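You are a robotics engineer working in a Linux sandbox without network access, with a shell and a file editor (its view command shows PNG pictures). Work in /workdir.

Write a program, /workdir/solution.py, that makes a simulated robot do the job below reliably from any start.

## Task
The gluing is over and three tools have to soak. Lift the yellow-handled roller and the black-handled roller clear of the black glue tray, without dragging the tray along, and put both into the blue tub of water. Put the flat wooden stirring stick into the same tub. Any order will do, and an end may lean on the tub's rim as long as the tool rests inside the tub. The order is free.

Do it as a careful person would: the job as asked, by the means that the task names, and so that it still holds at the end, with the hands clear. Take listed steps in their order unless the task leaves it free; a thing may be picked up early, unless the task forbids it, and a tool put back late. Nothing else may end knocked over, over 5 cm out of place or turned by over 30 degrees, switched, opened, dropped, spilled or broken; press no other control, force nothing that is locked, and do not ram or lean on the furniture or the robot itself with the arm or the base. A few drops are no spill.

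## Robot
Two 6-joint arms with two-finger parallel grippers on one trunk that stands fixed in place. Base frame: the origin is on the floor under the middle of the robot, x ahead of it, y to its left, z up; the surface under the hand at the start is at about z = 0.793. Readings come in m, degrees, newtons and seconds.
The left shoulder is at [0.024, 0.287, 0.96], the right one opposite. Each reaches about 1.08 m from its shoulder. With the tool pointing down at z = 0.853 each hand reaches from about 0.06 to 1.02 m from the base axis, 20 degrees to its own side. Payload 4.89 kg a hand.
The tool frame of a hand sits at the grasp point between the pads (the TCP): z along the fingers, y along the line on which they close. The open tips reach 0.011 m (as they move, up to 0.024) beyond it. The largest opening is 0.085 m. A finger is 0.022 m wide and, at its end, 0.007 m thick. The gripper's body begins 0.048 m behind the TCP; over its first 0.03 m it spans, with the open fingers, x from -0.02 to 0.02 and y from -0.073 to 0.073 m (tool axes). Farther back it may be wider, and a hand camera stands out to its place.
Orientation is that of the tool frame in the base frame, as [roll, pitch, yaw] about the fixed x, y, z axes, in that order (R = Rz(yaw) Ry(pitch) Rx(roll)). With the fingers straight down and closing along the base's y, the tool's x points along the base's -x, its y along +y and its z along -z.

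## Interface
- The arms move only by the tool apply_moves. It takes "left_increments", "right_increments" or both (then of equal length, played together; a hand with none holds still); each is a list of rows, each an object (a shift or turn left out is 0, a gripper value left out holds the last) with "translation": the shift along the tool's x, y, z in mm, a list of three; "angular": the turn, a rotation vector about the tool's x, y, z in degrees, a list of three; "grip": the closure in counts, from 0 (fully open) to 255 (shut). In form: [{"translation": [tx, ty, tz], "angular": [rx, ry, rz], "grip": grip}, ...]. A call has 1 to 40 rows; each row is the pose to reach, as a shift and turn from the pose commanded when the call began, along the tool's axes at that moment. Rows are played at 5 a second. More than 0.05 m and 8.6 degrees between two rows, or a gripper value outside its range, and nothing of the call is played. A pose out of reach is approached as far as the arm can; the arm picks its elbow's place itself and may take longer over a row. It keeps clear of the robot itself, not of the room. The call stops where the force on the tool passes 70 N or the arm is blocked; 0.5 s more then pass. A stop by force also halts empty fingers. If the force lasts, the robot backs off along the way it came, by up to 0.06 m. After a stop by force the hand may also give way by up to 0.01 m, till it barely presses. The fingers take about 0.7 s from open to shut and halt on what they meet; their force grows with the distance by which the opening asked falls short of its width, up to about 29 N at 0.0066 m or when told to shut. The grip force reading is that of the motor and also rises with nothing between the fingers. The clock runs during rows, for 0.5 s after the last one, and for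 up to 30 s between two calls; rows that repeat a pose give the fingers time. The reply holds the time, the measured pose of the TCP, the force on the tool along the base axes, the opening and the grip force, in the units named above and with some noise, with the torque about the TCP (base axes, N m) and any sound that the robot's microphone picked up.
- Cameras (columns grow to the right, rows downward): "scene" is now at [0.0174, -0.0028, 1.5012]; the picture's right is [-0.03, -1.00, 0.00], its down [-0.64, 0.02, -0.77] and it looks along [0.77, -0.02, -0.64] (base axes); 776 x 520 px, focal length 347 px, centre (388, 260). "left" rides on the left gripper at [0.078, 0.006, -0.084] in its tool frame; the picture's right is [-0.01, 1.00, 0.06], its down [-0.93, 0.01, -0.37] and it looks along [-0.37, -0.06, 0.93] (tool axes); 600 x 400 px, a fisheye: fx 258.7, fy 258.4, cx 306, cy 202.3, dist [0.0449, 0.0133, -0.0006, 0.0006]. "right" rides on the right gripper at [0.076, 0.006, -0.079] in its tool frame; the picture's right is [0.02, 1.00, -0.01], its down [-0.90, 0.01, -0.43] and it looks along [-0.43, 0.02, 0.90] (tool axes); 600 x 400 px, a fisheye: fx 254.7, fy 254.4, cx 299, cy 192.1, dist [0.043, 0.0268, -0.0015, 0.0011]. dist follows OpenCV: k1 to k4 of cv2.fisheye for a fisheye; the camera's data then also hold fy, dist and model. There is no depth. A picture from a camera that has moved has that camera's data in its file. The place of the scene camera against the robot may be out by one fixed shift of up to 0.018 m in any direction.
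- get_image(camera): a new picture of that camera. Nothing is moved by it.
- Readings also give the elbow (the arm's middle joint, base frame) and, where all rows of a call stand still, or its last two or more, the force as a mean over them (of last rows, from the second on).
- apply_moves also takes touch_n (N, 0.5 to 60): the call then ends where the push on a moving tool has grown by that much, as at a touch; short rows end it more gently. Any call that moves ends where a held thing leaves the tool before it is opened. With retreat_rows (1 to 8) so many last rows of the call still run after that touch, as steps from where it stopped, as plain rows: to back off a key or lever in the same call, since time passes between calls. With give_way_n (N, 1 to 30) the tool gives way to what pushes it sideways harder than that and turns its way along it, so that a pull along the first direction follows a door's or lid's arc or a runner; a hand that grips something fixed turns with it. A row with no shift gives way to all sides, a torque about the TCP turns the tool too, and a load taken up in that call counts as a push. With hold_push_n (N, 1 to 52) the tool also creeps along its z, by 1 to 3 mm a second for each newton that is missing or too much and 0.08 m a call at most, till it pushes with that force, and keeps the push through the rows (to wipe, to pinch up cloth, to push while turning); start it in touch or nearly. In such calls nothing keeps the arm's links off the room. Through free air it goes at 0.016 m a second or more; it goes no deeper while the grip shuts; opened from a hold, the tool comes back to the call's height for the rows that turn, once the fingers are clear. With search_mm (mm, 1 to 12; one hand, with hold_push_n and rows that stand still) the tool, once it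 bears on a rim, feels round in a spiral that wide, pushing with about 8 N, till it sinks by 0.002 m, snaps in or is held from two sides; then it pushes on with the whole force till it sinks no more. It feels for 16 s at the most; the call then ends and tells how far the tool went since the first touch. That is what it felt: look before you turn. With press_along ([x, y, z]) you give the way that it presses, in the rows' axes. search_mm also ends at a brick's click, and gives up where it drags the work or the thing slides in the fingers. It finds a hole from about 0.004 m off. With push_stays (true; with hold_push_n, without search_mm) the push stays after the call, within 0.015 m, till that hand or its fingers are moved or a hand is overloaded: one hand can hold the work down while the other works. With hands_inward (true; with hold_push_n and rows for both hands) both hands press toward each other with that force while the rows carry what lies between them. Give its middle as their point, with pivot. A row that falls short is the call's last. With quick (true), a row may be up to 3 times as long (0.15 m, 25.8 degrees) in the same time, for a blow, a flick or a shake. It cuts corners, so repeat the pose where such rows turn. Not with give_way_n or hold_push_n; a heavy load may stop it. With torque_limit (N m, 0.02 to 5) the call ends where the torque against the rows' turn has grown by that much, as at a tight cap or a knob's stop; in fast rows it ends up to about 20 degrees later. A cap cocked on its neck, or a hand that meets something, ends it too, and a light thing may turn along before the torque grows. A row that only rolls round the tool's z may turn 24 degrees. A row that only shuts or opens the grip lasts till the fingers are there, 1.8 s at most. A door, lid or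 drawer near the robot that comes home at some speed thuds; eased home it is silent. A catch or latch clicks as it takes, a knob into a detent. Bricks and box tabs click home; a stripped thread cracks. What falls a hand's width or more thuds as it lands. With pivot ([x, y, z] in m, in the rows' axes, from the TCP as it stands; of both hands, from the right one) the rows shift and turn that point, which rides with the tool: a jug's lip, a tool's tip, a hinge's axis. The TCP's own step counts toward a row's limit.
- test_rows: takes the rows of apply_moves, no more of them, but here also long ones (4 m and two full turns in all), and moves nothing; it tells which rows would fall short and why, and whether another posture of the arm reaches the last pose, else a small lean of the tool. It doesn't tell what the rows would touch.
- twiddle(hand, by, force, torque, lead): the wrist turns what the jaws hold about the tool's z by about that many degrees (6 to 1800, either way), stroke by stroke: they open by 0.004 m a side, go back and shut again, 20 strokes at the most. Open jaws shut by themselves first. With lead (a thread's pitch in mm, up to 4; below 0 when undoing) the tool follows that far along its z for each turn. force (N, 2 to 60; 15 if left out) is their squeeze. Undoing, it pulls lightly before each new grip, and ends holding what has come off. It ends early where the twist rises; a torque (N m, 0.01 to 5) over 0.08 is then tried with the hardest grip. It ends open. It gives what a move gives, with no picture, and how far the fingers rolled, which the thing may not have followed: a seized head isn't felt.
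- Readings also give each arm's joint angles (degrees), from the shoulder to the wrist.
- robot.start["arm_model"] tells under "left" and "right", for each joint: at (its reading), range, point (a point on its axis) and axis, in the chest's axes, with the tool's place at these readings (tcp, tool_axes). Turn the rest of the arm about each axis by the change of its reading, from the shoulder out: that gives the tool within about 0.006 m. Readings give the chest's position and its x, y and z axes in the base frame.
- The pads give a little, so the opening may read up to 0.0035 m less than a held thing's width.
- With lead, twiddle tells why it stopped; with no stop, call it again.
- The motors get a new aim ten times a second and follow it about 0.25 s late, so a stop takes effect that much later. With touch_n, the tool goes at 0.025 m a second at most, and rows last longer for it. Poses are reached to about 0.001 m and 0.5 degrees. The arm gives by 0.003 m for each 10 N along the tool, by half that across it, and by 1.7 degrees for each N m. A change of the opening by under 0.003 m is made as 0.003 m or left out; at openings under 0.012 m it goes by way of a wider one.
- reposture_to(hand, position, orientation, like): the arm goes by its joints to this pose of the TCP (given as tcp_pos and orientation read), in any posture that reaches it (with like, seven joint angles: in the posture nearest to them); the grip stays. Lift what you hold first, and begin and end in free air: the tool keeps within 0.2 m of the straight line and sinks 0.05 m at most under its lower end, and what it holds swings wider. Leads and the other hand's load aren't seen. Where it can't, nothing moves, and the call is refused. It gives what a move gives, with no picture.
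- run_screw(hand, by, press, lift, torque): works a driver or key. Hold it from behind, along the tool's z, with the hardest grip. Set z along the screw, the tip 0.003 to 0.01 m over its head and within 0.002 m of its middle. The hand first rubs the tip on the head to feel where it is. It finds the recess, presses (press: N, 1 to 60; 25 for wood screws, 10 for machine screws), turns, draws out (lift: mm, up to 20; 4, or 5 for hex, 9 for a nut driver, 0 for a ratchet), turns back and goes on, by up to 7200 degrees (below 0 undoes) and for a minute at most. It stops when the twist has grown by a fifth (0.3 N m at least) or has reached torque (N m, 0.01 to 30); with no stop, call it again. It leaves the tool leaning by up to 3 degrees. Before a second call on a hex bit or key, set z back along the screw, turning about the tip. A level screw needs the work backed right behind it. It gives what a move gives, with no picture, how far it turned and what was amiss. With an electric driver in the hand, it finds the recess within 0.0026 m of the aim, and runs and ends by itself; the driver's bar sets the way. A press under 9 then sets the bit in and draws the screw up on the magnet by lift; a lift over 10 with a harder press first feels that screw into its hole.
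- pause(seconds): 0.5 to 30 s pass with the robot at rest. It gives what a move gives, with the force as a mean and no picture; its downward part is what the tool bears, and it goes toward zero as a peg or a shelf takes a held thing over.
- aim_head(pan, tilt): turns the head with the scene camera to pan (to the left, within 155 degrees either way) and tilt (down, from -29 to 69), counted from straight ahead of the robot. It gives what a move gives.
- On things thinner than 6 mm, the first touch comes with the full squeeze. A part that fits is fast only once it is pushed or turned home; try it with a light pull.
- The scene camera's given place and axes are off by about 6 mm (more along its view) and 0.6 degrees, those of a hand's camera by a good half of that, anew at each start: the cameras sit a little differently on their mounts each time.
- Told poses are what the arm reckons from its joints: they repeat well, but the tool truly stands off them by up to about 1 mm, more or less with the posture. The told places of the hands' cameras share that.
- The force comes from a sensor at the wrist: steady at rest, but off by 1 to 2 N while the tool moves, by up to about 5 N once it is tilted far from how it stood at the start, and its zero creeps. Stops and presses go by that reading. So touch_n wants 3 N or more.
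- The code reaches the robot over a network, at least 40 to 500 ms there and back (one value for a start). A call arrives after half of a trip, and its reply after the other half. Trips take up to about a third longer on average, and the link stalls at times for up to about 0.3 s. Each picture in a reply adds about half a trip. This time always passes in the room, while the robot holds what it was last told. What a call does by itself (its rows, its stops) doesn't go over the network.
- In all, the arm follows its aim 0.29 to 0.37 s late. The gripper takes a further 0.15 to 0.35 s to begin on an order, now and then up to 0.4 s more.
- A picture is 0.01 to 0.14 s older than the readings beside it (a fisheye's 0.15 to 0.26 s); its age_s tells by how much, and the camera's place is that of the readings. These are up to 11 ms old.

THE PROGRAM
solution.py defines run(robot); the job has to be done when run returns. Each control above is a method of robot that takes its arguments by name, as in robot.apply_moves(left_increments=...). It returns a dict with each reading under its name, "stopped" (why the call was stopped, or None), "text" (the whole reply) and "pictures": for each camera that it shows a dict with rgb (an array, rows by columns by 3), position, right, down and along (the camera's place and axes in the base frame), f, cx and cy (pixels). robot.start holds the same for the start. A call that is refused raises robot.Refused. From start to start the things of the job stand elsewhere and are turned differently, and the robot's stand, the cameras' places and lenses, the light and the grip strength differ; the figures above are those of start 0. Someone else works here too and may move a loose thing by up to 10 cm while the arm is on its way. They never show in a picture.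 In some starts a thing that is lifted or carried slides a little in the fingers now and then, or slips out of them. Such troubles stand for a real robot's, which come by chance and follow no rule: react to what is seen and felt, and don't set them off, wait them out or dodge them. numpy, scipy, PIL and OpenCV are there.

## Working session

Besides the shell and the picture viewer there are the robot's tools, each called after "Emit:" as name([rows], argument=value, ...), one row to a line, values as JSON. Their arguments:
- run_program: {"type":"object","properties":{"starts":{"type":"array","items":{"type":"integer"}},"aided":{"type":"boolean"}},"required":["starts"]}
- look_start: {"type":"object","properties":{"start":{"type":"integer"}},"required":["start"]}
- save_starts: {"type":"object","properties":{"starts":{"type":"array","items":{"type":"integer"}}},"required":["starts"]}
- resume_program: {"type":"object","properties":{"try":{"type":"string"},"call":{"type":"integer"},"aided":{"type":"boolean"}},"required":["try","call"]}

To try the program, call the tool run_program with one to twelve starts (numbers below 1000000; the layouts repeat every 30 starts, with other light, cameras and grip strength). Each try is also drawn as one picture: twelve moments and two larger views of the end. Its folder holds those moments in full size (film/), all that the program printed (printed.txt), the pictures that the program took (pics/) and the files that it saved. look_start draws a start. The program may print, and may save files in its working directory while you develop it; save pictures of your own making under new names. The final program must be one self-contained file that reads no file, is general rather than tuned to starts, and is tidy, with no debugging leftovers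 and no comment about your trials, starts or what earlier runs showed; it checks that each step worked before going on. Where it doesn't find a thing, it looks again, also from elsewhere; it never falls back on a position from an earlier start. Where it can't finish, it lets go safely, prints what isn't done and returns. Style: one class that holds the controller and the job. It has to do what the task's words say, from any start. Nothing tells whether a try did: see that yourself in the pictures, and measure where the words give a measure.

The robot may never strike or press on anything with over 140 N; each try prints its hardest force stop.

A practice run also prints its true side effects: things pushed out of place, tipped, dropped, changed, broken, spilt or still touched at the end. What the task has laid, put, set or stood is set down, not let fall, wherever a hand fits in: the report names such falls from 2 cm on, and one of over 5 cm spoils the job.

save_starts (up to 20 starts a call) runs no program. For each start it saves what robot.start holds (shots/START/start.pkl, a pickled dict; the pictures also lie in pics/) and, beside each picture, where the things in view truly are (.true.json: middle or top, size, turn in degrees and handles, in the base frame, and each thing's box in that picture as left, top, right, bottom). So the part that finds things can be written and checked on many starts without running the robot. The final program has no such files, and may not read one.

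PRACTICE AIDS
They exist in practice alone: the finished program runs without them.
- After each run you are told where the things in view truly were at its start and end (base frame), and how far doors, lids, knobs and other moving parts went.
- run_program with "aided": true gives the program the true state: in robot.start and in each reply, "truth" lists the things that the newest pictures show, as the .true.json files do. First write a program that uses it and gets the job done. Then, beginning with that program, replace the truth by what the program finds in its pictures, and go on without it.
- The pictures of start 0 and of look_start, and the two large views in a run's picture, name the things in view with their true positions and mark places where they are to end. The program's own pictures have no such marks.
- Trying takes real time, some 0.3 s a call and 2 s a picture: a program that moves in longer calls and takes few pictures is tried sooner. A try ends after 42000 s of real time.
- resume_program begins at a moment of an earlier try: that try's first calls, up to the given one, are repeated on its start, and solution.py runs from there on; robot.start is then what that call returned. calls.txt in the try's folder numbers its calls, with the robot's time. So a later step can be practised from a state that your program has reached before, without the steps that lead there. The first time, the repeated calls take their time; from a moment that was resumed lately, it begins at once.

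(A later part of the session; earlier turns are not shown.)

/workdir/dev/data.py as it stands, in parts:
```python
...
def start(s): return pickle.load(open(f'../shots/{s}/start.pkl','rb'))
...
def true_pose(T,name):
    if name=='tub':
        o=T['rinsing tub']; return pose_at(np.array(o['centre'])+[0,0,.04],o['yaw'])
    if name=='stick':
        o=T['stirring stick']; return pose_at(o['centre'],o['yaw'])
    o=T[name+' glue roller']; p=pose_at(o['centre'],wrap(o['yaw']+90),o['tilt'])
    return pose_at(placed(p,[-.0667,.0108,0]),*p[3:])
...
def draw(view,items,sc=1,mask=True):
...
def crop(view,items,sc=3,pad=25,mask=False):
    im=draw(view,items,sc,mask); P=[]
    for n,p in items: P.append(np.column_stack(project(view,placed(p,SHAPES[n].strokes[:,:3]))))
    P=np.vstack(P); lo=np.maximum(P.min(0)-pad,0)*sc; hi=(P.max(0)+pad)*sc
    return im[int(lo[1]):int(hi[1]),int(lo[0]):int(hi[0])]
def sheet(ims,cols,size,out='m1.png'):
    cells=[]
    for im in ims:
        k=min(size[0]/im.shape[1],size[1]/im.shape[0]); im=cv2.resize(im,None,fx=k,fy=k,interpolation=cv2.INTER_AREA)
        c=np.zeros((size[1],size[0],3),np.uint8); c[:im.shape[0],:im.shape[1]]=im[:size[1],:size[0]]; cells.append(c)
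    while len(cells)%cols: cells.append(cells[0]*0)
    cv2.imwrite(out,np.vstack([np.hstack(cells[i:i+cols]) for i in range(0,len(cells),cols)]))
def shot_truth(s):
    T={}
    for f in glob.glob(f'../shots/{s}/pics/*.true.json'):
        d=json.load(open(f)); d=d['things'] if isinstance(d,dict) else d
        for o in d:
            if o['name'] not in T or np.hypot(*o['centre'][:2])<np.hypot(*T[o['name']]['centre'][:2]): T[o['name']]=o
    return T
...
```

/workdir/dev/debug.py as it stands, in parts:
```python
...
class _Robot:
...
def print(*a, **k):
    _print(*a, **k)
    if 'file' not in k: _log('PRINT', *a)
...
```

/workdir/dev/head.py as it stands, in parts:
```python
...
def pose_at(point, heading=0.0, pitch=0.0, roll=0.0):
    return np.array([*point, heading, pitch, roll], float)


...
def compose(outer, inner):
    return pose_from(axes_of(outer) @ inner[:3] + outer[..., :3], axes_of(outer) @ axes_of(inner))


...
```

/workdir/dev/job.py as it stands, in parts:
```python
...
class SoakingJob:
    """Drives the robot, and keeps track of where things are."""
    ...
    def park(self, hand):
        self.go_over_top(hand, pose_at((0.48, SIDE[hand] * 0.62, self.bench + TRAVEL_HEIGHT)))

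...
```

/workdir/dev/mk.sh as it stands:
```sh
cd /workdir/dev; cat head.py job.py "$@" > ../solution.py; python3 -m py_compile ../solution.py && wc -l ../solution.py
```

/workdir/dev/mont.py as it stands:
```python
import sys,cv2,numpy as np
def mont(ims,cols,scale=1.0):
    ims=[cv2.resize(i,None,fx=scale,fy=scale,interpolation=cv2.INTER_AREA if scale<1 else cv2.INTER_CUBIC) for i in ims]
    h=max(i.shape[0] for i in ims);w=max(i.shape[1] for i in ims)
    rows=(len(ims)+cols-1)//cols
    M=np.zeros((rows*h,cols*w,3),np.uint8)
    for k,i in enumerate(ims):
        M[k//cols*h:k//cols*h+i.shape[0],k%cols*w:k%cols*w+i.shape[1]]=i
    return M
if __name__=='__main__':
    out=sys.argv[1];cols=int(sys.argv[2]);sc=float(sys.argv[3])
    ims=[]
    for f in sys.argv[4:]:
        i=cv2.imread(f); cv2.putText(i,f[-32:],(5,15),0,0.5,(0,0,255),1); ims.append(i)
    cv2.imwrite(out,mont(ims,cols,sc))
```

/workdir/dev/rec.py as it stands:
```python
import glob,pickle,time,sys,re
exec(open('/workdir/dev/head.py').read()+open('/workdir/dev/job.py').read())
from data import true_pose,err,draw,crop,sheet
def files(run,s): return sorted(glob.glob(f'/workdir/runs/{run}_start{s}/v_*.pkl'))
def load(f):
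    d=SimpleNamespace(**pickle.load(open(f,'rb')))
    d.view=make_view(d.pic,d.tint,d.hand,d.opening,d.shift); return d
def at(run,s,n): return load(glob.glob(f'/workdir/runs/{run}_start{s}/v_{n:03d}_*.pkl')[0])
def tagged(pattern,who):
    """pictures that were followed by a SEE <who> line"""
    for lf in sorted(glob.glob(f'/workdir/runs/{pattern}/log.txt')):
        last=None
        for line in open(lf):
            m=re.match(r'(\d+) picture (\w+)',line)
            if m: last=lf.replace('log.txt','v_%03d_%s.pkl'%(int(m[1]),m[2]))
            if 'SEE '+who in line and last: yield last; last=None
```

```bash
cd /workdir/dev; sed -n 286,316p job.py; cat data.py | head -70; grep -h "SEE inspect_tub\|SEE survey tub\|SEE watch_load tub" ../runs/0{09,10}_start*/log.txt | sed -E 's/ +/ /g' | awk '{print}' | sed -E 's/\[[^]]*\] e/e/' | cut -c1-100 | head -90
```

```text
        for spot, heading in [(hint, 0), *((spot, 0) for spot in spots), (hint, 70), (hint, -70)]:
            hand = nearer_hand(spot)
            self.travel(hand, pose_at((*spot, self.bench + TRAVEL_HEIGHT), heading))
            sighting = search(self.look(hand), name, spot, (0.24, 0.26), self.bench)
            if convincing(sighting, edge=0.78 if name == "stick" else 0.65) and sighting.seen > 0.6:
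                self.last_seen[name] = sighting.pose
                return True
        return False

    def inspect_tub(self, hand, newcomer=None):
        """Look into the tub, from more sides if a tool seems to be missing, and note what rests in it."""
        expected = {*self.soaking, newcomer} - {None}
        found = None
        for heading in (0, 75, -75):
            spot = self.last_seen["tub"][:3] + 0.04 * ahead(heading)
            lookout = at_height(pose_at(spot, heading), self.bench + 0.23)
            if self.gaps(lookout, FULL_OPENING) < 0.015:
                lookout = at_height(lookout, self.bench + TRAVEL_HEIGHT)
            self.travel(hand, lookout)
            view = self.look(hand)
            tub = search(view, "tub", self.last_seen["tub"][:2], (0.13, 0.13), self.bench)
            if convincing(tub, edge=0.6, colour=0.6) and tub.seen > 0.55:
                self.note_tub(tub.pose)
                found = {**self.contents(view), **(found or {})}
                if expected <= found.keys():
                    break
            elif not self.find("tub"):
                break
        if found is None:
            raise Setback("the tub is not to be seen")
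        self.soaking = found
import glob,pickle,json,re,time
import numpy as np, cv2
import head as H
from head import *
from mont import mont
np.set_printoptions(precision=1,suppress=True,linewidth=170)
def handpose(d,h): return pose_from(np.array(d[h+'_tcp_pos']),Rotation.from_euler('xyz',d[h+'_orientation'],degrees=True).as_matrix()@HAND_TO_TOOL)
def campose(p):
    A=np.column_stack([p['right'],p['down'],p['along']]); return np.array(p['position']),Rotation.from_matrix(A).as_matrix()
def start(s): return pickle.load(open(f'../shots/{s}/start.pkl','rb'))
def hand_from_cam(s,h,p):
    d=start(s); hp=handpose(d,h); e0,A0=campose(d['pictures'][h]); e,A=campose(p)
    R=A@A0.T@axes_of(hp); return pose_from(e-R@local(hp,e0),R)
OPEN={'stick45':.04,'held':.018,'tub':.018,'pre':.055,'seated':.018}
def rec(s,tag,run='004',k=0):
    fs=sorted(glob.glob(f'../runs/{run}_start{s}/v_*{tag}.pkl'))
    if len(fs)<=k: return None
    f=fs[k]; v=pickle.load(open(f,'rb')); cam=f.split('_')[-2]
    op=([o for t,o in OPEN.items() if tag.endswith(t)]+[FULL_OPENING])[0]
    return SimpleNamespace(pic=v['pic'],truth=v['truth'],cam=cam,hand=None if cam=='scene' else hand_from_cam(s,cam,v['pic']),opening=None if cam=='scene' else op)
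def true_pose(T,name):
    if name=='tub':
        o=T['rinsing tub']; return pose_at(np.array(o['centre'])+[0,0,.04],o['yaw'])
    if name=='stick':
        o=T['stirring stick']; return pose_at(o['centre'],o['yaw'])
    o=T[name+' glue roller']; p=pose_at(o['centre'],wrap(o['yaw']+90),o['tilt'])
    return pose_at(placed(p,[-.0667,.0108,0]),*p[3:])
def err(p,t,name):
    d=p-t; d[3]=wrap(d[3],360 if name in NAP_HALF else 180); d[5]=wrap(d[5])
    d[:3]=1000*local(pose_at(t[:3],t[3]),p[:3]) if name!='tub' else d[:3]*1000
    return d
def draw(view,items,sc=1,mask=True):
    im=view.rgb[:,:,::-1].copy()
    if mask: im[view.valid<.5]=im[view.valid<.5]*.7+[0,0,50]
    im=cv2.resize(im.clip(0,255).astype(np.uint8),None,fx=sc,fy=sc,interpolation=cv2.INTER_CUBIC)
    for name,pose in items:
        st=SHAPES[name].strokes
        pts,f=outline(st,local(pose,view.eye)[None]); pts=pts[0][f[0]&(st[:,16]>0)]
        px=np.stack(project(view,placed(pose,pts)),-1)
        cv2.polylines(im,list((((px+.5)*sc-.5)*16).round().astype(np.int32)),False,(0,255,0),1,cv2.LINE_AA,4)
    return im
def crop(view,items,sc=3,pad=25,mask=False):
    im=draw(view,items,sc,mask); P=[]
    for n,p in items: P.append(np.column_stack(project(view,placed(p,SHAPES[n].strokes[:,:3]))))
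    P=np.vstack(P); lo=np.maximum(P.min(0)-pad,0)*sc; hi=(P.max(0)+pad)*sc
    return im[int(lo[1]):int(hi[1]),int(lo[0]):int(hi[0])]
def sheet(ims,cols,size,out='m1.png'):
    cells=[]
    for im in ims:
        k=min(size[0]/im.shape[1],size[1]/im.shape[0]); im=cv2.resize(im,None,fx=k,fy=k,interpolation=cv2.INTER_AREA)
        c=np.zeros((size[1],size[0],3),np.uint8); c[:im.shape[0],:im.shape[1]]=im[:size[1],:size[0]]; cells.append(c)
    while len(cells)%cols: cells.append(cells[0]*0)
    cv2.imwrite(out,np.vstack([np.hstack(cells[i:i+cols]) for i in range(0,len(cells),cols)]))
def shot_truth(s):
    T={}
    for f in glob.glob(f'../shots/{s}/pics/*.true.json'):
        d=json.load(open(f)); d=d['things'] if isinstance(d,dict) else d
        for o in d:
            if o['name'] not in T or np.hypot(*o['centre'][:2])<np.hypot(*T[o['name']]['centre'][:2]): T[o['name']]=o
    return T
def from_hand(v): return seen_from(v,v.hand)
 SEE inspect_tub tub ok e0.97 c0.99 s0.70 err [-1.8 0.8 -1.8 -0.9 0. ]
 SEE survey tub ok e0.91 c0.96 s0.85 err [ 5.9 -1.7 -8.6 0.5 0. ]
 SEE inspect_tub tub ok e0.97 c0.97 s0.70 err [-1.7 0.6 -1.7 -1.1 0. ]
 SEE watch_load tub ok e0.92 c0.96 s0.43 err [-1.4 0.9 -1.7 -0.2 0. ]
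 SEE watch_load tub ok e0.77 c0.86 s0.66 err [-1.1 2.3 -1.7 -1.1 0. ]
 SEE inspect_tub tub ok e0.97 c0.96 s0.70 err [-2. 1.1 -1.3 -1.3 0. ]
 SEE watch_load tub ok e0.88 c0.98 s0.45 err [-2.3 2.6 -1.3 -0.8 0. ]
 SEE watch_load tub ok e0.71 c0.86 s0.52 err [-1.3 2. -1.3 -0.5 0. ]
 SEE inspect_tub tub ok e0.92 c0.92 s0.70 err [-1. 0.1 -1.8 -0.7 0. ]
 SEE watch_load tub ok e0.81 c0.88 s0.54 err [-0.8 0.7 -1.8 -0.3 0. ]
 SEE watch_load tub ok e0.74 c0.71 s0.49 err [-2.2 0.2 -1.8 0.4 0. ]
 SEE inspect_tub tub ok e0.86 c0.85 s0.70 err [-1.2 -0.1 -1.6 -0.7 0. ]
 SEE inspect_tub tub ok e0.84 c0.85 s0.68 err [-0.9 -0.5 -1.4 -0.9 0. ]
 SEE inspect_tub tub ok e0.90 c0.95 s0.61 err [ 1.4 2.9 -7.9 -0.5 0. ]
 SEE survey tub ok e0.85 c0.98 s0.85 err [15.3 4.8 -9.1 -1.1 0. ]
 SEE inspect_tub tub ok e0.97 c0.90 s0.62 err [-0.9 0.3 -1.1 -0.5 0. ]
 SEE inspect_tub tub ok e0.91 c0.96 s0.65 err [ 1.8 3.1 -7.7 -0.5 0. ]
 SEE inspect_tub tub ok e0.98 c0.91 s0.62 err [-0.9 0. -0.7 -0.5 0. ]
 SEE inspect_tub tub ok e0.98 c0.90 s0.63 err [-0.9 0.3 -0.8 -0.4 0. ]
 SEE watch_load tub ok e0.88 c0.94 s0.46 err [-4.6 4.5 -0.8 -0.8 0. ]
 SEE watch_load tub ok e0.44 c0.63 s0.49 err [-0.6 3.9 -0.8 -1.1 0. ]
 SEE inspect_tub tub ok e0.91 c0.92 s0.70 err [-0.7 -1. 0.1 0.5 0. ]
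 SEE watch_load tub ok e0.80 c0.90 s0.47 err [-6.2 4.2 0.1 -0.2 0. ]
 SEE watch_load tub ok e0.69 c0.73 s0.52 err [-5.4 4.1 0.1 -0.1 0. ]
 SEE inspect_tub tub ok e0.87 c0.84 s0.70 err [-0.6 -0.6 1. 0.6 0. ]
 SEE inspect_tub tub ok e0.88 c0.82 s0.63 err [-0.9 0.4 -0.9 -0.6 0. ]
 SEE inspect_tub tub ok e0.88 c0.84 s0.63 err [-1. 0.3 -0.9 -0.4 0. ]
 SEE inspect_tub tub ok e0.88 c0.83 s0.63 err [-1.3 0.1 -0.6 -0.5 0. ]
 SEE inspect_tub tub ok e0.87 c0.83 s0.63 err [-1. -0.1 -0.3 -0.6 0. ]
 SEE inspect_tub tub ok e0.98 c0.97 s0.59 err [-0.6 -0.8 -0.8 0.9 0. ]
 SEE survey tub ok e0.90 c0.97 s0.85 err [ 21.7 14. -10.5 0.1 0. ]
 SEE watch_load tub ok e0.92 c0.99 s0.43 err [-2.8 1.1 -0.8 -0.1 0. ]
 SEE watch_load tub ok e0.71 c0.83 s0.69 err [-1.4 -0. -0.8 0.5 0. ]
 SEE inspect_tub tub ok e0.98 c0.97 s0.66 err [-0.9 -1. -1. 0.6 0. ]
 SEE watch_load tub ok e0.92 c0.97 s0.43 err [-2.7 1.1 -1. -0.1 0. ]
 SEE watch_load tub ok e0.64 c0.62 s0.51 err [-2.6 0.3 -1. 0.4 0. ]
 SEE inspect_tub tub ok e0.91 c0.97 s0.68 err [-0.6 -0.6 -1.3 0.3 0. ]
 SEE watch_load tub ok e0.83 c0.91 s0.46 err [ 0. 3.6 -1.3 0.1 0. ]
 SEE watch_load tub NO e0.26 c0.78 s0.40 err [136. 101.9 -1.3 47.2 0. ]
 SEE inspect_tub tub ok e0.91 c0.98 s0.68 err [-0.5 -0.9 -1.4 0.2 0. ]
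 SEE watch_load tub ok e0.82 c0.92 s0.46 err [-0.4 2.7 -1.4 -0. 0. ]
 SEE watch_load tub ok e0.38 c0.77 s0.44 err [128.4 113.1 -1.4 12. 0. ]
 SEE watch_load tub ok e0.77 c0.91 s0.81 err [-0.3 -0.2 -1.4 0.6 0. ]
 SEE inspect_tub tub ok e0.87 c0.94 s0.68 err [-0.6 -0.8 -0.7 0.5 0. ]
 SEE inspect_tub tub ok e0.98 c0.98 s0.70 err [-1.3 1. -0.8 0. 0. ]
 SEE survey tub ok e0.93 c1.00 s0.77 err [-9.1 0.7 -3.2 0.2 0. ]
 SEE watch_load tub ok e0.94 c1.00 s0.42 err [-1.3 1.1 -0.8 0.1 0. ]
 SEE watch_load tub ok e0.75 c0.81 s0.64 err [-1.1 1.3 -0.8 0.2 0. ]
 SEE inspect_tub tub ok e0.98 c0.97 s0.70 err [-1.3 1.3 -0.5 0.1 0. ]
 SEE watch_load tub ok e0.94 c0.98 s0.42 err [-1.5 1. -0.5 0.2 0. ]
 SEE watch_load tub ok e0.56 c0.69 s0.48 err [-2.5 -0.1 -0.5 0.2 0. ]
 SEE inspect_tub tub ok e0.90 c0.92 s0.70 err [-2.5 -0.4 -1. 0.1 0. ]
 SEE watch_load tub ok e0.87 c0.95 s0.52 err [-1.3 0.8 -1. 0.3 0. ]
 SEE watch_load tub ok e0.71 c0.72 s0.47 err [-0.9 1. -1. 0. 0. ]
 SEE inspect_tub tub ok e0.97 c0.95 s0.69 err [-0.8 -1.3 -1. 0.6 0. ]
 SEE survey tub ok e0.91 c0.96 s0.85 err [ -6.4 -6.1 -12.3 -0.3 0. ]
 SEE watch_load tub ok e0.93 c0.98 s0.43 err [-1. 0.8 -1. -0.4 0. ]
 SEE watch_load tub ok e0.79 c0.78 s0.67 err [ 0.4 0.9 -1. 0.9 0. ]
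 SEE inspect_tub tub ok e0.97 c0.97 s0.67 err [-0.7 -1.7 -1.5 0.6 0. ]
 SEE watch_load tub ok e0.92 c0.95 s0.43 err [-0.7 1.1 -1.5 -0.4 0. ]
 SEE watch_load tub ok e0.67 c0.70 s0.53 err [-1.9 1.5 -1.5 0.5 0. ]
 SEE inspect_tub tub ok e0.92 c0.89 s0.67 err [-0. 0.2 0.5 0.6 0. ]
 SEE watch_load tub ok e0.82 c0.89 s0.43 err [-2.8 1.6 0.5 -0.1 0. ]
 SEE inspect_tub tub ok e0.92 c0.89 s0.67 err [0.1 0. 0.2 0.3 0. ]
 SEE watch_load tub ok e0.81 c0.87 s0.43 err [-2.6 2.9 0.2 -0.2 0. ]
 SEE watch_load tub ok e0.41 c0.59 s0.65 err [-21. 15.1 0.2 9.9 0. ]
 SEE inspect_tub tub ok e0.87 c0.85 s0.70 err [-0.4 0.7 0.5 0.7 0. ]
 SEE inspect_tub tub ok e0.97 c0.98 s0.51 err [-1.5 -0.5 -1.2 -0.5 0. ]
 SEE inspect_tub tub ok e0.97 c0.99 s0.51 err [-0.5 -2. -0.6 -0.5 0. ]
 SEE inspect_tub tub ok e0.97 c0.95 s0.52 err [-0.3 1. -0.4 -0.5 0. ]
 SEE inspect_tub tub ok e0.98 c0.98 s0.70 err [-2.5 -0.6 -1.8 -0.3 0. ]
 SEE survey tub ok e0.95 c0.98 s0.79 err [-15.3 3.1 -12.5 0.1 0. ]
 SEE watch_load tub ok e0.96 c0.98 s0.39 err [-2.6 -0.8 -1.8 0.1 0. ]
 SEE watch_load tub ok e0.76 c0.82 s0.62 err [-1.9 1.1 -1.8 -0.3 0. ]
 SEE inspect_tub tub ok e0.92 c0.98 s0.70 err [ 1.6 2.2 -7.6 -0.1 0. ]
 SEE watch_load tub ok e0.93 c0.97 s0.43 err [ 1.5 2.3 -7.6 -0.2 0. ]
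 SEE watch_load tub ok e0.70 c0.80 s0.48 err [ 2.3 1.5 -7.6 -0.8 0. ]
 SEE inspect_tub tub ok e0.91 c0.94 s0.70 err [-2. 0. -0.5 -0.6 0. ]
 SEE watch_load tub ok e0.86 c0.84 s0.45 err [-3.4 2.6 -0.5 -0.4 0. ]
 SEE watch_load tub ok e0.80 c0.75 s0.48 err [-3.9 -1. -0.5 -0.2 0. ]
 SEE inspect_tub tub ok e0.86 c0.88 s0.70 err [-2.2 0.3 -0.1 -0.7 0. ]
```

```bash
cd /workdir; for s in 9 17; do sed -E 's/ +/ /g' runs/010_start$s/log.txt | grep -v picture | cut -c1-170 | tail -n 7; done;  sed -E 's/ +/ /g' runs/010_start16/log.txt | grep -v picture | cut -c1-170 | tail -n 22; ls runs/010_start9; tail -n 5 runs/010_start9/calls.txt | cut -c1-600
```

```text
 SEE calibrate fingers ok [ 2. -1.6 -2.9 0. 0. 0. ] e0.88 c1.00 s1.00 
11 t17 r 11 [ 479.9 -620. 1123.1 -0.1 -0.1 -0. ] F [-0.2, 0.4, 0.4] w85.1 
13 t23 r 27 [ 578.9 216.2 1123.3 -0.1 -0.1 0.1] F [0.2, -0.6, 0.8] w85.1 
PRINT Giving up: the right hand did not get where it was sent.
14 t29 r 23 [ 483.7 -620.4 1120.8 0.4 0. 0.2] F [-0.2, 0.3, -0.2] w85.1 
PRINT Not done, not seen in the tub: the stirring stick, the black-handled roller, the yellow-handled roller.
END cpu 1 {} bench 0.793
 SEE calibrate fingers ok [ 2. 0.2 -4.5 0. 0. 0. ] e0.88 c1.00 s1.00 
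11 t20 r 11 [ 479.6 -619.8 1123.4 0. 0.2 -0.1] F [-0.4, 0.7, 0.3] w85.1 
13 t27 r 28 [ 598.9 200.2 1124.3 -0.1 -0.2 0.3] F [-0.3, 0.3, 0.5] w85.1 
PRINT Giving up: the right hand did not get where it was sent.
14 t32 r 23 [ 479.5 -620.4 1123.5 0. -0.1 -0.1] F [0.1, 0.7, 0.1] w85.1 
PRINT Not done, not seen in the tub: the stirring stick, the black-handled roller, the yellow-handled roller.
END cpu 1 {} bench 0.793
 SEE refit yellow ok [793.8 172.2 860.8 -2.5 3.5 0.7] e0.92 c1.00 s0.60 err [-2.2 -1.1 2.5 0.5 1.5]
91 t206 l 3 [768.8 173.1 898.7 -2.6 3.5 -0.1] F [0.1, 0.6, 0.4] w42.0 
92 t211 l 19 [769.2 173.5 866.6 -2.6 3.5 0.4] F [-0.6, 0.2, 0.2] w42.0 
93 t213 l 2 [769.2 173.5 866.7 -2.6 3.5 0.4] F [-0.9, 0.1, 0.5] w17.2 
94 t216 l 9 [769. 173.8 891.1 -2.6 3.6 0.4] F [-0.4, 0.6, -1.4] w17.2 true-in-hand [27.2 -6.1 -1.6]
 SEE watch_load yellow ok [24.7 0.2 -4.2 0.1 -0.9 1.6] e0.41 c0.68 s0.60 
 SEE watch_load tub ok [640.7 -73.2 882. -2.7 0. 0. ] e0.87 c0.95 s0.52 err [-1.3 0.8 -1. 0.3 0. ]
98 t227 l 32 [ 766.6 15.5 974.6 -142.6 0.7 0.4] F [-0.3, 0.6, -0.8] w17.2 true-in-hand [27.7 -4.1 0.3]
 SEE watch_load yellow ok [27.7 0.2 -7.8 -0.5 -2.4 1.3] e0.60 c0.92 s0.59 
 SEE watch_load tub ok [641.1 -73. 882. -3. 0. 0. ] e0.71 c0.72 s0.47 err [-0.9 1. -1. 0. 0. ]
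102 t232 l 3 [ 768.4 17.5 978.6 -142.6 2.6 -0.3] F [-0.2, -0.1, -1.6] w17.2 true-in-hand [27.8 -6.2 -1.6]
103 t235 l 5 [ 759.4 10.9 921.9 -142.3 18.4 0.4] F [0.5, 0.4, -0.5] w17.2 true-in-hand [28. -5.9 -1.4]
104 t238 l 14 [ 759.2 10.2 906.8 -142.4 18.1 0.2] F [1.2, 0.2, 0.3] w17.2 TOUCH true-in-hand [27.3 -6.1 -1.1]
105 t240 l 2 [ 759.2 10.2 906.8 -142.3 18. 0.3] F [1.0, 0.5, -0.1] w47.6 true-in-hand [54.2 10.8 13.2]
106 t243 l 7 [ 759. 10.5 946.7 -142.3 18. 0.3] F [0.8, 0.8, -0.3] w47.6 
107 t245 l 7 [ 758.7 9.1 1133.1 -142.3 18. 0.3] F [1.2, 0.9, -0.1] w47.6 
108 t247 l 2 [ 758.8 9. 1133. -142.5 18.3 -0.2] F [1.1, 0.5, -0.3] w85.2 
109 t250 l 29 [ 739.4 -9.5 1132.3 -108.6 13.8 0.4] F [0.5, 1.1, -0.3] w85.2 
PRINT Giving up: the left hand did not get where it was sent.
110 t255 l 20 [ 477.6 619.5 1132.2 0.2 -0.2 -0.1] F [-0.1, 0.3, -0.3] w85.2 
PRINT Not done, not seen in the tub: the yellow-handled roller.
END cpu 32 {'black': [-99.0, 17.0, 3.0, 1.0, 15.0, 6.0], 'stick': [-28.0, 1.0, -54.0, -48.0, 1.0, -0.0]} bench 0.803236
calls.txt
film
film.png
log.txt
pics
printed.txt
solution.py
v_003_left.pkl
v_005_left.pkl
v_008_right.pkl
v_010_right.pkl
v_012_scene.pkl
10 13.8 s get_image
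11 17.0 s apply_moves
12 17.2 s get_image
13 23.3 s apply_moves
14 28.8 s apply_moves
```

```bash
cd /workdir/dev; cat > sc1.py <<'E'
def run(robot):
    job = SoakingJob(_Robot(robot)); _J.append(job)
    def tr(f,*a):
        try: f(*a)
        except Setback as s:
            print('SETBACK',s); print({k:v for k,v in job.readings.items() if k not in('pictures','text','truth')}); print(job.readings['text'][:700])
    job.park('left'); job.park('right')
    tr(job.go_over_top,'right',pose_at((0.579,0.228,1.023)))
    job.park('right')
    tr(job.go_over_top,'left',pose_at((0.7588,0.009,1.133),-142.5,18.3))
    tr(job.go_over_top,'left',pose_at((0.681,-0.073,1.033)))
E
sh mk.sh debug.py sc1.py
```

```text
1174 ../solution.py
```

Emit:
run_program(starts=[9], aided=true)

```text
start 9: the program ran to its end; ended at 27 s after 6 calls; force stops 0; side effects: none; picture: runs/011_start9/film.png
truly, at the start (base frame, m): yellow glue roller middle [0.805, 0.289, 0.851], turned -87.0 degrees; rinsing tub middle [0.535, 0.229, 0.838], turned 23.0 degrees; black glue roller middle [0.8, 0.382, 0.851], turned -87.0 degrees; stirring stick middle [0.675, -0.173, 0.8], turned 135.0 degrees
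truly, at the end (base frame, m): yellow glue roller middle [0.805, 0.289, 0.851], turned -87.0 degrees; rinsing tub middle [0.535, 0.229, 0.838], turned 23.0 degrees; black glue roller middle [0.8, 0.382, 0.851], turned -87.0 degrees; stirring stick middle [0.675, -0.173, 0.8], turned 135.0 degrees; orange squeegee middle [0.777, 0.034, 0.802], turned -80.0 degrees; plain gift box middle [0.905, -0.202, 0.934], turned -87.0 degrees; steel spacing ruler middle [0.895, -0.028, 0.799], turned 3.0 degrees; paper strip middle [0.882, 0.121, 0.799], its own corners [[0.718, 0.098, 0.799], [1.048, 0.118, 0.799], [1.046, 0.143, 0.799], [0.717, 0.123, 0.799]], 100% lying open; paper strip middle [0.88, 0.155, 0.799], its own corners [[0.716, 0.134, 0.799], [1.046, 0.15, 0.799], [1.044, 0.175, 0.799], [0.715, 0.159, 0.799]], 100% lying open; paper strip middle [0.878, 0.192, 0.799], its own corners [[0.714, 0.17, 0.799], [1.044, 0.19, 0.799], [1.042, 0.215, 0.799], [0.713, 0.195, 0.799]], 100% lying open; paper strip middle [0.876, 0.226, 0.799], its own corners [[0.712, 0.206, 0.799], [1.042, 0.222, 0.799], [1.04, 0.247, 0.799], [0.711, 0.231, 0.799]], 100% lying open; stationery drawer middle [0.621, 0.046, 0.701], slid to 0.0 (shut 0.0, open 0.3); spray bottle trigger middle [0.913, -0.654, 1.024], turned to -0.0 degrees (shut 0.0, open 20.0)
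truly, parts that move: tool drawer slides from 0 (shut) to 300 (open) mm: 0 at the start, 0 to 0 on the way, 0 at the end; spray bottle trigger turns from 0 (shut) to 20 (open) degrees: -0 at the start, -0 to -0 on the way, -0 at the end; roller nap turns from 0 (shut) to 360 (open) degrees: -1.5 at the start, -1.5 to -1.5 on the way, -1.5 at the end; stationery drawer slides from 0 (shut) to 300 (open) mm: 0 at the start, 0 to 0 on the way, 0 at the end
e_s: 12.4
left_tcp_pos: [0.4791, 0.62, 1.123]
left_orientation: [-180.0, 0.0, -180.0]
left_contact_force: [0.2, 0.0, 0.3]
left_torque: [0.01, 0.03, 0.02]
left_grip_width: 0.0851
left_finger_force: 0.0
left_joint angles: [-42.3, -6.3, 0.0, 98.8, 92.5, 90.0, -42.3]
left_elbow: [0.0302, 0.3842, 1.3819]
right_tcp_pos: [0.5773, 0.2178, 1.1226]
right_orientation: [-180.0, 0.1, 180.0]
right_contact_force: [0.0, -0.1, 0.7]
right_torque: [0.01, -0.01, -0.01]
right_grip_width: 0.0851
right_finger_force: 0.2
right_joint angles: [41.6, 59.5, 0.0, 1.8, 61.3, 90.0, 41.6]
right_elbow: [0.3289, -0.1719, 1.1761]
right hand out of reach, approached as far as the arm can: row 21 (row 21: joint 3 at its end 
SETBACK the left hand did not get where it was sent
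{'stopped': None, 'time_s': 26.5, 'left_tcp_pos': [0.7373, -0.0121, 1.1222], 'left_orientation': [179.8, -13.4, 75.1], 'left_contact_force': [0.5, -0.1, -0.4], 'left_torque': [0.03, 0.09, 0.02], 'left_grip_width': 0.0851, 'left_finger_force': 0.3, 'left_joint angles': [26.9, 59.2, 0.0, 2.7, 59.2, 103.2, -77.7], 'left_elbow': [0.382, 0.2488, 1.178], 'left hand out of reach, approached as far as the arm can': 'row 8 (row 8: joint 3 at its end (1 is at the shoulder); short by 0.003 m and 3.0 degrees)', 'right_tcp_pos': [0.4801, -0.6201, 1.1213], 'right_orientation': [-180.0, 0.0, 180.0], 'right_contact_force': [-0.1, 0.0, 0.4], 'right_torque': [0.0, -0.02, 0.0], 'right_grip_width': 0.0851, 'right_finger_force': 0.1, 'right_joint angles': [-42.2, -6.2, 0.0, 99.0, 92.8, 90.0, -42.2], 'right_elbow': [0.0312, -0.3839, 1.3831], "left joints allow a turn about the tool's z of": [90.0, -250.0], 'chest position': [-0.0002, -0.0001, 0.9602], 'chest axes': [[1.0, 0.0, 0.0001], [0.0, 1.0, 0.0], [-0.0001, 0.0, 1.0]], 'head pan, tilt': [3.8, 49.8]}
time_s: 26.5
left_tcp_pos: [0.7373, -0.0121, 1.1222]
left_orientation: [179.8, -13.4, 75.1]
left_contact_force: [0.5, -0.1, -0.4]
left_torque: [0.03, 0.09, 0.02]
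left_grip_width: 0.0851
left_finger_force: 0.3
left_joint angles: [26.9, 59.2, 0.0, 2.7, 59.2, 103.2, -77.7]
left_elbow: [0.382, 0.2488, 1.178]
left hand out of reach, approached as far as the arm can: row 8 (row 8: joint 3 at its end (1 is at the shoulder); short by 0.003 m and 3.0 degrees)
right_tcp_pos: [0.4801, -0.6201, 1.1213]
right_orientation: [-180.0, 0.0, 180.0]
right_contact_force: [-0.1, 0.0, 0.4]
right_torque: [0.0, -0.02, 0.0]
right_grip_width: 0.0851
right_finger_force: 0.1
right_joint angles: [-42.2, -6.2, 0.0, 99.0,
```

```bash
cd /workdir; sed -E 's/ +/ /g' runs/011_start9/log.txt | cut -c1-150 | grep -v PRINT | head -20
```

```text
1 t3 l 11 [ 479.2 620.3 1122.9 0. 0. -0. ] F [0.0, -0.1, 0.0] w85.1 
2 t7 r 17 [ 479.7 -620.3 1122.7 0. 0. -0. ] F [-0.4, -0.4, 0.5] w85.1 
3 t12 r 27 [ 577.3 217.8 1122.6 0. -0.1 -0. ] F [0.0, -0.1, 0.7] w85.1 
left_tcp_pos: [0.4791, 0.62, 1.123]
left_orientation: [-180.0, 0.0, -180.0]
left_contact_force: [0.2, 0.0, 0.3]
left_torque: [0.01, 0.03, 0.02]
left_grip_width: 0.0851
left_finger_force: 0.0
left_joint angles: [-42.3, -6.3, 0.0, 98.8, 92.5, 90.0, -42.3]
left_elbow: [0.0302, 0.3842, 1.3819]
right_tcp_pos: [0.5773, 0.2178, 1.1226]
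right_orientation: [-180.0, 0.1, 180.0]
right_contact_force: [0.0, -0.1, 0.7]
right_torque: [0.01, -0.01, -0.01]
right_grip_width: 0.0851
right_finger_force: 0.2
right_joint angles: [41.6, 59.5, 0.0, 1.8, 61.3, 90.0, 41.6]
right_elbow: [0.3289, -0.1719, 1.1761]
right hand out of reach, approached as far as the arm can: row 21 (row 21: joint 3 at its end 
```

```bash
cd /workdir; for s in 12 4 0; do echo == $s; sed -E 's/ +/ /g' runs/010_start$s/log.txt | grep -B3 "SEE watch_load tub" | grep -v "^--" | cut -c1-150 | sed -E 's/ picture //' | paste -sd' ' | sed -E 's/ ([0-9]+(left|right) )/\n\1/g; s/ +SEE watch_load//g'; done; python3 - <<'E'
import sys; sys.path.insert(0,'dev')
import os; os.chdir('dev')
from data import *
for s in range(20):
    T=shot_truth(s); t=np.array(T['rinsing tub']['centre'][:2]); print(s,t.round(2).tolist(), T['rinsing tub']['yaw'], 'R %.2f L %.2f'%(np.linalg.norm(t-(.06,-.42)),np.linalg.norm(t-(.06,.42))), T['rinsing tub'].get('size'),end=' | ')
E
```

```text
== 12
34right 35scene stick ok [ 1.1 0.2 -19. 0.6 -0.4 0.3] e0.82 c0.79 s0.85 tub ok [ 511.2 -144.9 874.2 -55.1 0. 0. ] e0.92 c0.99 s0.43 err [-2.8 1.1 -0.8 -0.1 0. ]
38right 39scene stick ok [ 1. 0.2 -20.7 0.6 -0.1 0.3] e0.76 c0.74 s0.84 tub ok [ 512.6 -146. 874.2 -54.5 0. 0. ] e0.71 c0.83 s0.69 err [-1.4 -0. -0.8 0.5 0. ]
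65left 66scene black ok [26. 0.4 -4. -0.5 -5. -1.3] e0.45 c1.00 s0.56 tub ok [ 511.3 -144.9 874. -55.1 0. 0. ] e0.92 c0.97 s0.43 err [-2.7 1.1 -1. -0.1 0. ]
69left 70scene black ok [20.5 0.5 -2.3 -0.3 -0.8 -1.1] e0.60 c0.96 s0.57 tub ok [ 511.4 -145.7 874. -54.6 0. 0. ] e0.64 c0.62 s0.51 err [-2.6 0.3 -1. 0.4 0. ]
95left 96scene yellow ok [28.1 -0.9 -6. -2.2 -6.6 1.3] e0.49 c0.62 s0.58 tub ok [ 514. -142.4 873.7 -54.9 0. 0. ] e0.83 c0.91 s0.46 err [ 0. 3.6 -1.3 0.1 0. ]
99left 100scene yellow ok [23.7 -0.9 -9.5 -1.3 1.9 2.9] e0.33 c0.73 s0.58 tub NO [650. -44.1 873.7 -7.8 0. 0. ] e0.26 c0.78 s0.40 err [136. 101.9 -1.3 47.2 0. ]
124left 125scene yellow ok [27.6 -0.7 -7.8 -2.4 -3.7 -0.5] e0.45 c0.64 s0.58 tub ok [ 513.6 -143.3 873.6 -55. 0. 0. ] e0.82 c0.92 s0.46 err [-0.4 2.7 -1.4 -0. 0. ]
128left 129scene yellow ok [ 17.8 -1.7 -10.8 -3.1 8.6 0.4] e0.31 c0.77 s0.61 tub ok [642.4 -32.9 873.6 -43. 0. 0. ] e0.38 c0.77 s0.44 err [128.4 113.1 -1.4 12. 0. ]
132left 133scene yellow ok [ 16.5 -2.9 -11.3 -2.9 22.5 1.2] e0.32 c0.70 s0.68 tub ok [ 513.7 -146.2 873.6 -54.4 0. 0. ] e0.77 c0.91 s0.81 err [-0.3 -0.2 -1.4 0.6 0. ]
== 4
34right 35scene stick ok [ -0.2 -1.1 -19.1 -0.4 4.7 -0.3] e0.64 c0.72 s0.85 tub ok [ 545. -202.2 879. -66.4 0. 0. ] e0.93 c0.98 s0.43 err [-1. 0.8 -1. -0.4 0. ]
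38right 39scene stick ok [ 1. -0. -9.6 0. 2.2 -0.3] e0.66 c0.88 s0.78 tub ok [ 546.4 -202.1 879. -65.1 0. 0. ] e0.79 c0.78 s0.67 err [ 0.4 0.9 -1. 0.9 0. ]
65left 66scene black ok [23.9 -0.2 -1.2 -0.3 -2.8 -2. ] e0.43 c0.96 s0.58 tub ok [ 545.3 -201.9 878.5 -66.4 0. 0. ] e0.92 c0.95 s0.43 err [-0.7 1.1 -1.5 -0.4 0. ]
69left 70scene black ok [23.2 -0.3 -1.6 -1. -0.4 -2.1] e0.63 c0.96 s0.59 tub ok [ 544.1 -201.5 878.5 -65.5 0. 0. ] e0.67 c0.70 s0.53 err [-1.9 1.5 -1.5 0.5 0. ]
95left 96scene yellow ok [22.3 0.1 -1.4 -3. 4. -0.7] e0.34 c0.58 s0.61 tub ok [ 543.2 -201.4 880.5 -66.1 0. 0. ] e0.82 c0.89 s0.43 err [-2.8 1.6 0.5 -0.1 0. ]
124left 125scene yellow ok [19.1 0.3 -2. -2.2 0.4 2.1] e0.30 c0.58 s0.62 tub ok [ 543.4 -200.1 880.2 -66.2 0. 0. ] e0.81 c0.87 s0.43 err [-2.6 2.9 0.2 -0.2 0. ]
128left 129scene yellow ok [10. 0.7 1.9 -2.9 11.9 0.6] e0.28 c0.51 s0.67 tub ok [ 525. -187.9 880.2 -56.1 0. 0. ] e0.41 c0.59 s0.65 err [-21. 15.1 0.2 9.9 0. ]
== 0
99left 100scene black ok [26. 0.6 -6.3 0.7 -0.8 0.4] e0.41 c0.96 s0.56 tub ok [596.4 -83.5 872.2 19.2 0. 0. ] e0.88 c0.94 s0.46 err [-4.6 4.5 -0.8 -0.8 0. ]
103left 104scene black ok [ 30. 0.7 -15.6 0.6 10.1 1.3] e0.28 c0.86 s0.59 tub ok [600.4 -84.1 872.2 18.9 0. 0. ] e0.44 c0.63 s0.49 err [-0.6 3.9 -0.8 -1.1 0. ]
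129left 130scene yellow ok [24.2 3.1 -4.8 -0.2 -0.8 4. ] e0.36 c0.65 s0.58 tub ok [594.8 -83.8 873.1 19.8 0. 0. ] e0.80 c0.90 s0.47 err [-6.2 4.2 0.1 -0.2 0. ]
133left 134scene yellow ok [ 21.7 0.7 -10.5 -0.3 0.4 2.5] e0.55 c0.88 s0.61 tub ok [595.6 -83.9 873.1 19.9 0. 0. ] e0.69 c0.73 s0.52 err [-5.4 4.1 0.1 -0.1 0. ]
0 [0.6, -0.09] -160.0 R 0.63 L 0.74 [0.2, 0.16, 0.08] | 1 [0.56, 0.14] 86.0 R 0.75 L 0.57 [0.2, 0.16, 0.08] | 2 [0.58, -0.02] -120.0 R 0.65 L 0.68 [0.2, 0.16, 0.08] | 3 [0.53, 0.1] 55.0 R 0.71 L 0.57 [0.2, 0.16, 0.08] | 4 [0.55, -0.2] -66.0 R 0.53 L 0.79 [0.2, 0.16, 0.08] | 5 [0.49, 0.08] -98.0 R 0.66 L 0.55 [0.2, 0.16, 0.08] | 6 [0.51, 0.06] -122.0 R 0.66 L 0.58 [0.2, 0.16, 0.08] | 7 [0.52, 0.01] -89.0 R 0.63 L 0.62 [0.2, 0.16, 0.08] | 8 [0.58, 0.22] -179.0 R 0.82 L 0.55 [0.2, 0.16, 0.08] | 9 [0.54, 0.23] 23.0 R 0.80 L 0.51 [0.2, 0.16, 0.08] | 10 [0.56, 0.12] 39.0 R 0.74 L 0.58 [0.2, 0.16, 0.08] | 11 [0.58, 0.16] 56.0 R 0.77 L 0.58 [0.2, 0.16, 0.08] | 12 [0.51, -0.15] -55.0 R 0.53 L 0.73 [0.2, 0.16, 0.08] | 13 [0.49, 0.18] 121.0 R 0.74 L 0.49 [0.2, 0.16, 0.08] | 14 [0.55, 0.01] -108.0 R 0.65 L 0.64 [0.2, 0.16, 0.08] | 15 [0.56, 0.1] -7.0 R 0.72 L 0.59 [0.2, 0.16, 0.08] | 16 [0.64, -0.07] 177.0 R 0.68 L 0.76 [0.2, 0.16, 0.08] | 17 [0.55, 0.23] 63.0 R 0.81 L 0.52 [0.2, 0.16, 0.08] | 18 [0.5, 0.05] -25.0 R 0.64 L 0.58 [0.2, 0.16, 0.08] | 19 [0.56, 0.05] -48.0 R 0.69 L 0.62 [0.2, 0.16, 0.08] | 
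```

```bash
cd /workdir/dev; cat > t15.py <<'E'
from rec import *
ims=[]
for s,n,name in [(12,99,'yellow'),(12,128,'yellow'),(4,95,'yellow'),(4,128,'yellow'),(0,103,'black')]:
    a=at('010',s,n); b=at('010',s,n+1)
    tub=true_pose(b.truth,'tub')
    ims.append(draw(a.view,[('tub',tub)],1))
    p=compose(a.hand,pose_at((.025,0,-.004)))
    ims.append(crop(b.view,[('tub',tub),(name,p)],3,pad=40))
sheet(ims,4,(480,330))
E
python3 t15.py; cd ..; for s in 12 4; do sed -E 's/ +/ /g' runs/010_start$s/log.txt | awk '$1>=93 && $1<=137 && /true-in/' | sed -E 's/F \[[^]]*\]//' | cut -c1-120; echo; done
```

```text
94 t194 l 9 [703.5 203.2 880.7 -0.1 2.7 -0. ]  w17.2 true-in-hand [25.1 -4.2 -0.7]
98 t203 l 28 [ 350.7 -110.3 976.2 -7.4 6.5 -0. ]  w17.2 true-in-hand [25.3 -5.1 1.5]
102 t211 l 30 [703.3 203. 886.3 -0.3 2.6 0.1]  w17.2 true-in-hand [25.4 -4.5 1.4]
103 t214 l 13 [703.4 202.6 857.3 -0.2 1.6 0.2]  w17.2 true-in-hand [25.1 -4.1 1.4]
104 t216 l 2 [703.7 202.5 856.1 -0.2 2.7 0.2]  w48.1 true-in-hand [24.9 -4.6 -0.7]
123 t253 l 9 [703.6 202.1 880.4 0.5 2.8 -0. ]  w17.2 true-in-hand [25. -3.9 -0.8]
127 t262 l 28 [ 350.3 -109.7 976.1 -7.6 3.9 0. ]  w17.2 true-in-hand [25. -4.6 1.1]
131 t269 l 16 [484.4 -29. 976.1 5.3 -8.9 -0.3]  w17.2 true-in-hand [27. 6.6 13.9]
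135 t276 l 15 [ 354.8 -111.9 971.3 -6.3 -22.2 -1.2]  w17.2 true-in-hand [41.1 34.4 41.2]

94 t204 l 9 [735.3 213.1 883.4 4.8 1.5 0. ]  w17.3 true-in-hand [24.4 -2.4 0.5]
98 t213 l 30 [ 395.9 -135.5 974.3 -17.4 -4. -0.4]  w17.3 true-in-hand [23.8 -0.8 5. ]
102 t222 l 32 [735.8 212.8 889.3 4.6 1.4 0.1]  w17.3 true-in-hand [24.1 -4.1 2.6]
103 t225 l 13 [736. 212.8 859.9 4.6 0.5 0.1]  w17.3 true-in-hand [23.7 -3.4 1.5]
104 t227 l 2 [736. 212.5 859.1 4.6 1.6 0.2]  w47.7 true-in-hand [23.8 -3.1 0.4]
123 t266 l 9 [735. 212.5 885. 5.2 2.3 -0.1]  w17.3 true-in-hand [25. -4.7 -0.3]
127 t276 l 30 [ 398.4 -134.9 972.6 -18.4 -0.4 -0.3]  w17.3 true-in-hand [24.9 -3.8 0.4]
131 t280 l 6 [ 378.6 -148.5 968. -8.4 -12.3 -0.7]  w17.3 true-in-hand [30.7 23.9 24.3]
132 t284 l 6 [ 385.2 -151.4 906.4 -8.5 5.1 0.4]  w17.3 true-in-hand [24.6 -4.4 -0.1]
133 t286 l 14 [ 385.1 -150.9 898.7 -8.6 5.4 0.4]  w17.3 TOUCH true-in-hand [24.8 -4.6 -0.4]
134 t288 l 2 [ 386.2 -150.1 898.8 -8.1 5.4 0.3]  w47.7 true-in-hand [40.6 6.9 15.6]
```

View /workdir/dev/m1.png

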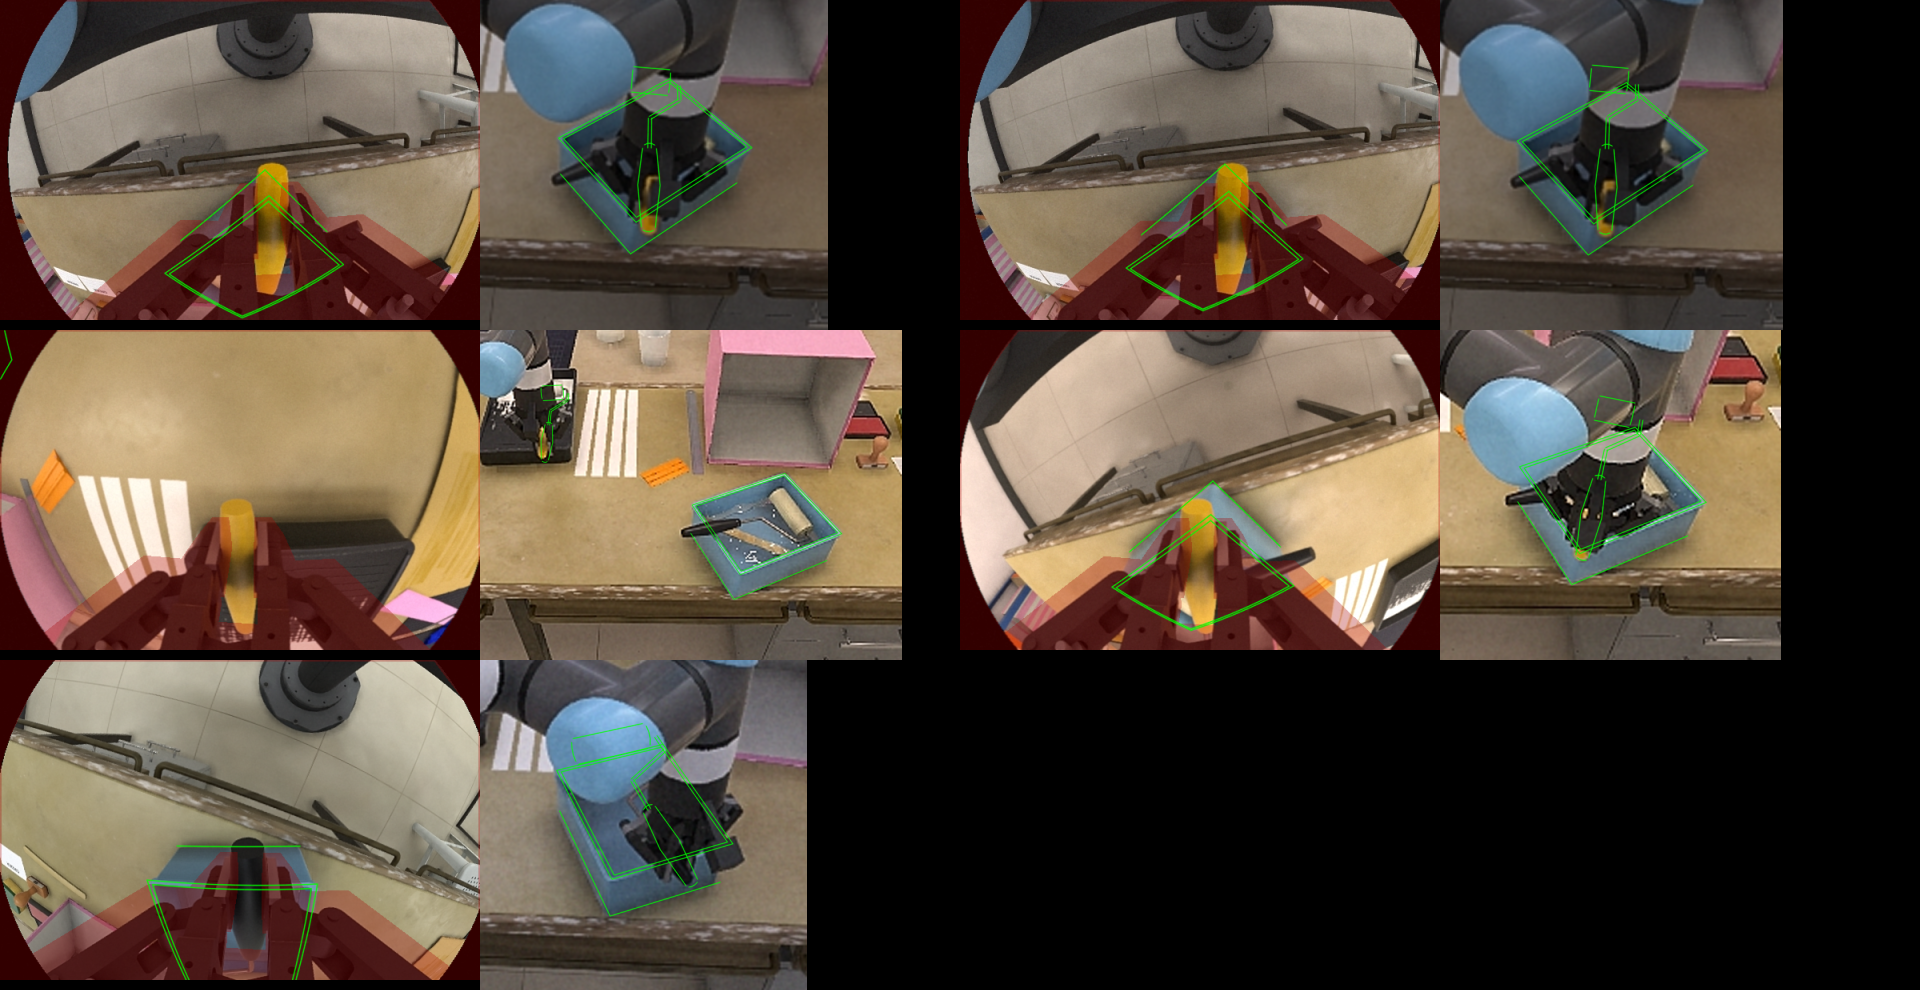

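```bash
cd /workdir/dev; python3 - <<'E'
from data import *
d=start(0)
for h in ('left','right'):
    print(h, d['arm_model'][h])
print(d['left_elbow'], d['left_tcp_pos'], d['chest position'])
E
```

```text
left {'at': [14.91, 5.32, 0.0, 85.61, 90.92, 90.01, 14.89], 'range': [[-170.0, 170.0], [-95.0, 112.0], [0.0, 0.0], [2.0, 164.0], [-66.0, 273.0], [-170.0, 170.0], [-175.0, 175.0]], 'point': [[0.06, 0.42, 0.0], [0.0245, 0.2866, 0.0], [0.0245, 0.2866, 0.0], [0.0963, 0.4031, 0.4232], [0.475, 0.3023, 0.4168], [0.4424, 0.1795, 0.4168], [0.539, 0.1538, 0.3168]], 'axis': [[0.0, 0.0, -1.0], [0.2573, 0.9663, 0.0], [0.0, 0.0, 0.0], [0.2573, 0.9663, 0.0], [-0.2573, -0.9663, 0.0], [0.9663, -0.2573, -0.0002], [0.0002, -0.0003, 1.0]], 'slides': [False, False, False, False, False, False, False], 'tcp': [0.539, 0.1539, 0.1747], 'tool_axes': [[-1.0, 0.0003, 0.0002], [0.0003, 1.0, 0.0003], [-0.0002, 0.0003, -1.0]]}
right {'at': [9.61, -0.2, 0.0, 88.04, 87.79, 89.91, 9.72], 'range': [[-170.0, 170.0], [-95.0, 112.0], [0.0, 0.0], [2.0, 164.0], [-66.0, 273.0], [-170.0, 170.0], [-175.0, 175.0]], 'point': [[0.06, -0.42, 0.0], [0.037, -0.2839, 0.0], [0.037, -0.2839, 0.0], [0.0574, -0.4133, 0.425], [0.4436, -0.3479, 0.4398], [0.4224, -0.2227, 0.4398], [0.5209, -0.2059, 0.3397]], 'axis': [[0.0, 0.0, 1.0], [-0.167, 0.986, 0.0], [0.0, 0.0, 0.0], [-0.167, 0.986, 0.0], [0.167, -0.986, 0.0], [-0.986, -0.167, 0.0009], [-0.0011, 0.0014, -1.0]], 'slides': [False, False, False, False, False, False, False], 'tcp': [0.5207, -0.2057, 0.1977], 'tool_axes': [[-1.0, 0.0018, 0.0011], [0.0018, 1.0, 0.0014], [-0.0011, 0.0014, -1.0]]}
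[0.0961, 0.4031, 1.3829] [0.539, 0.1537, 1.1347] [0.0001, 0.0, 0.96]
```

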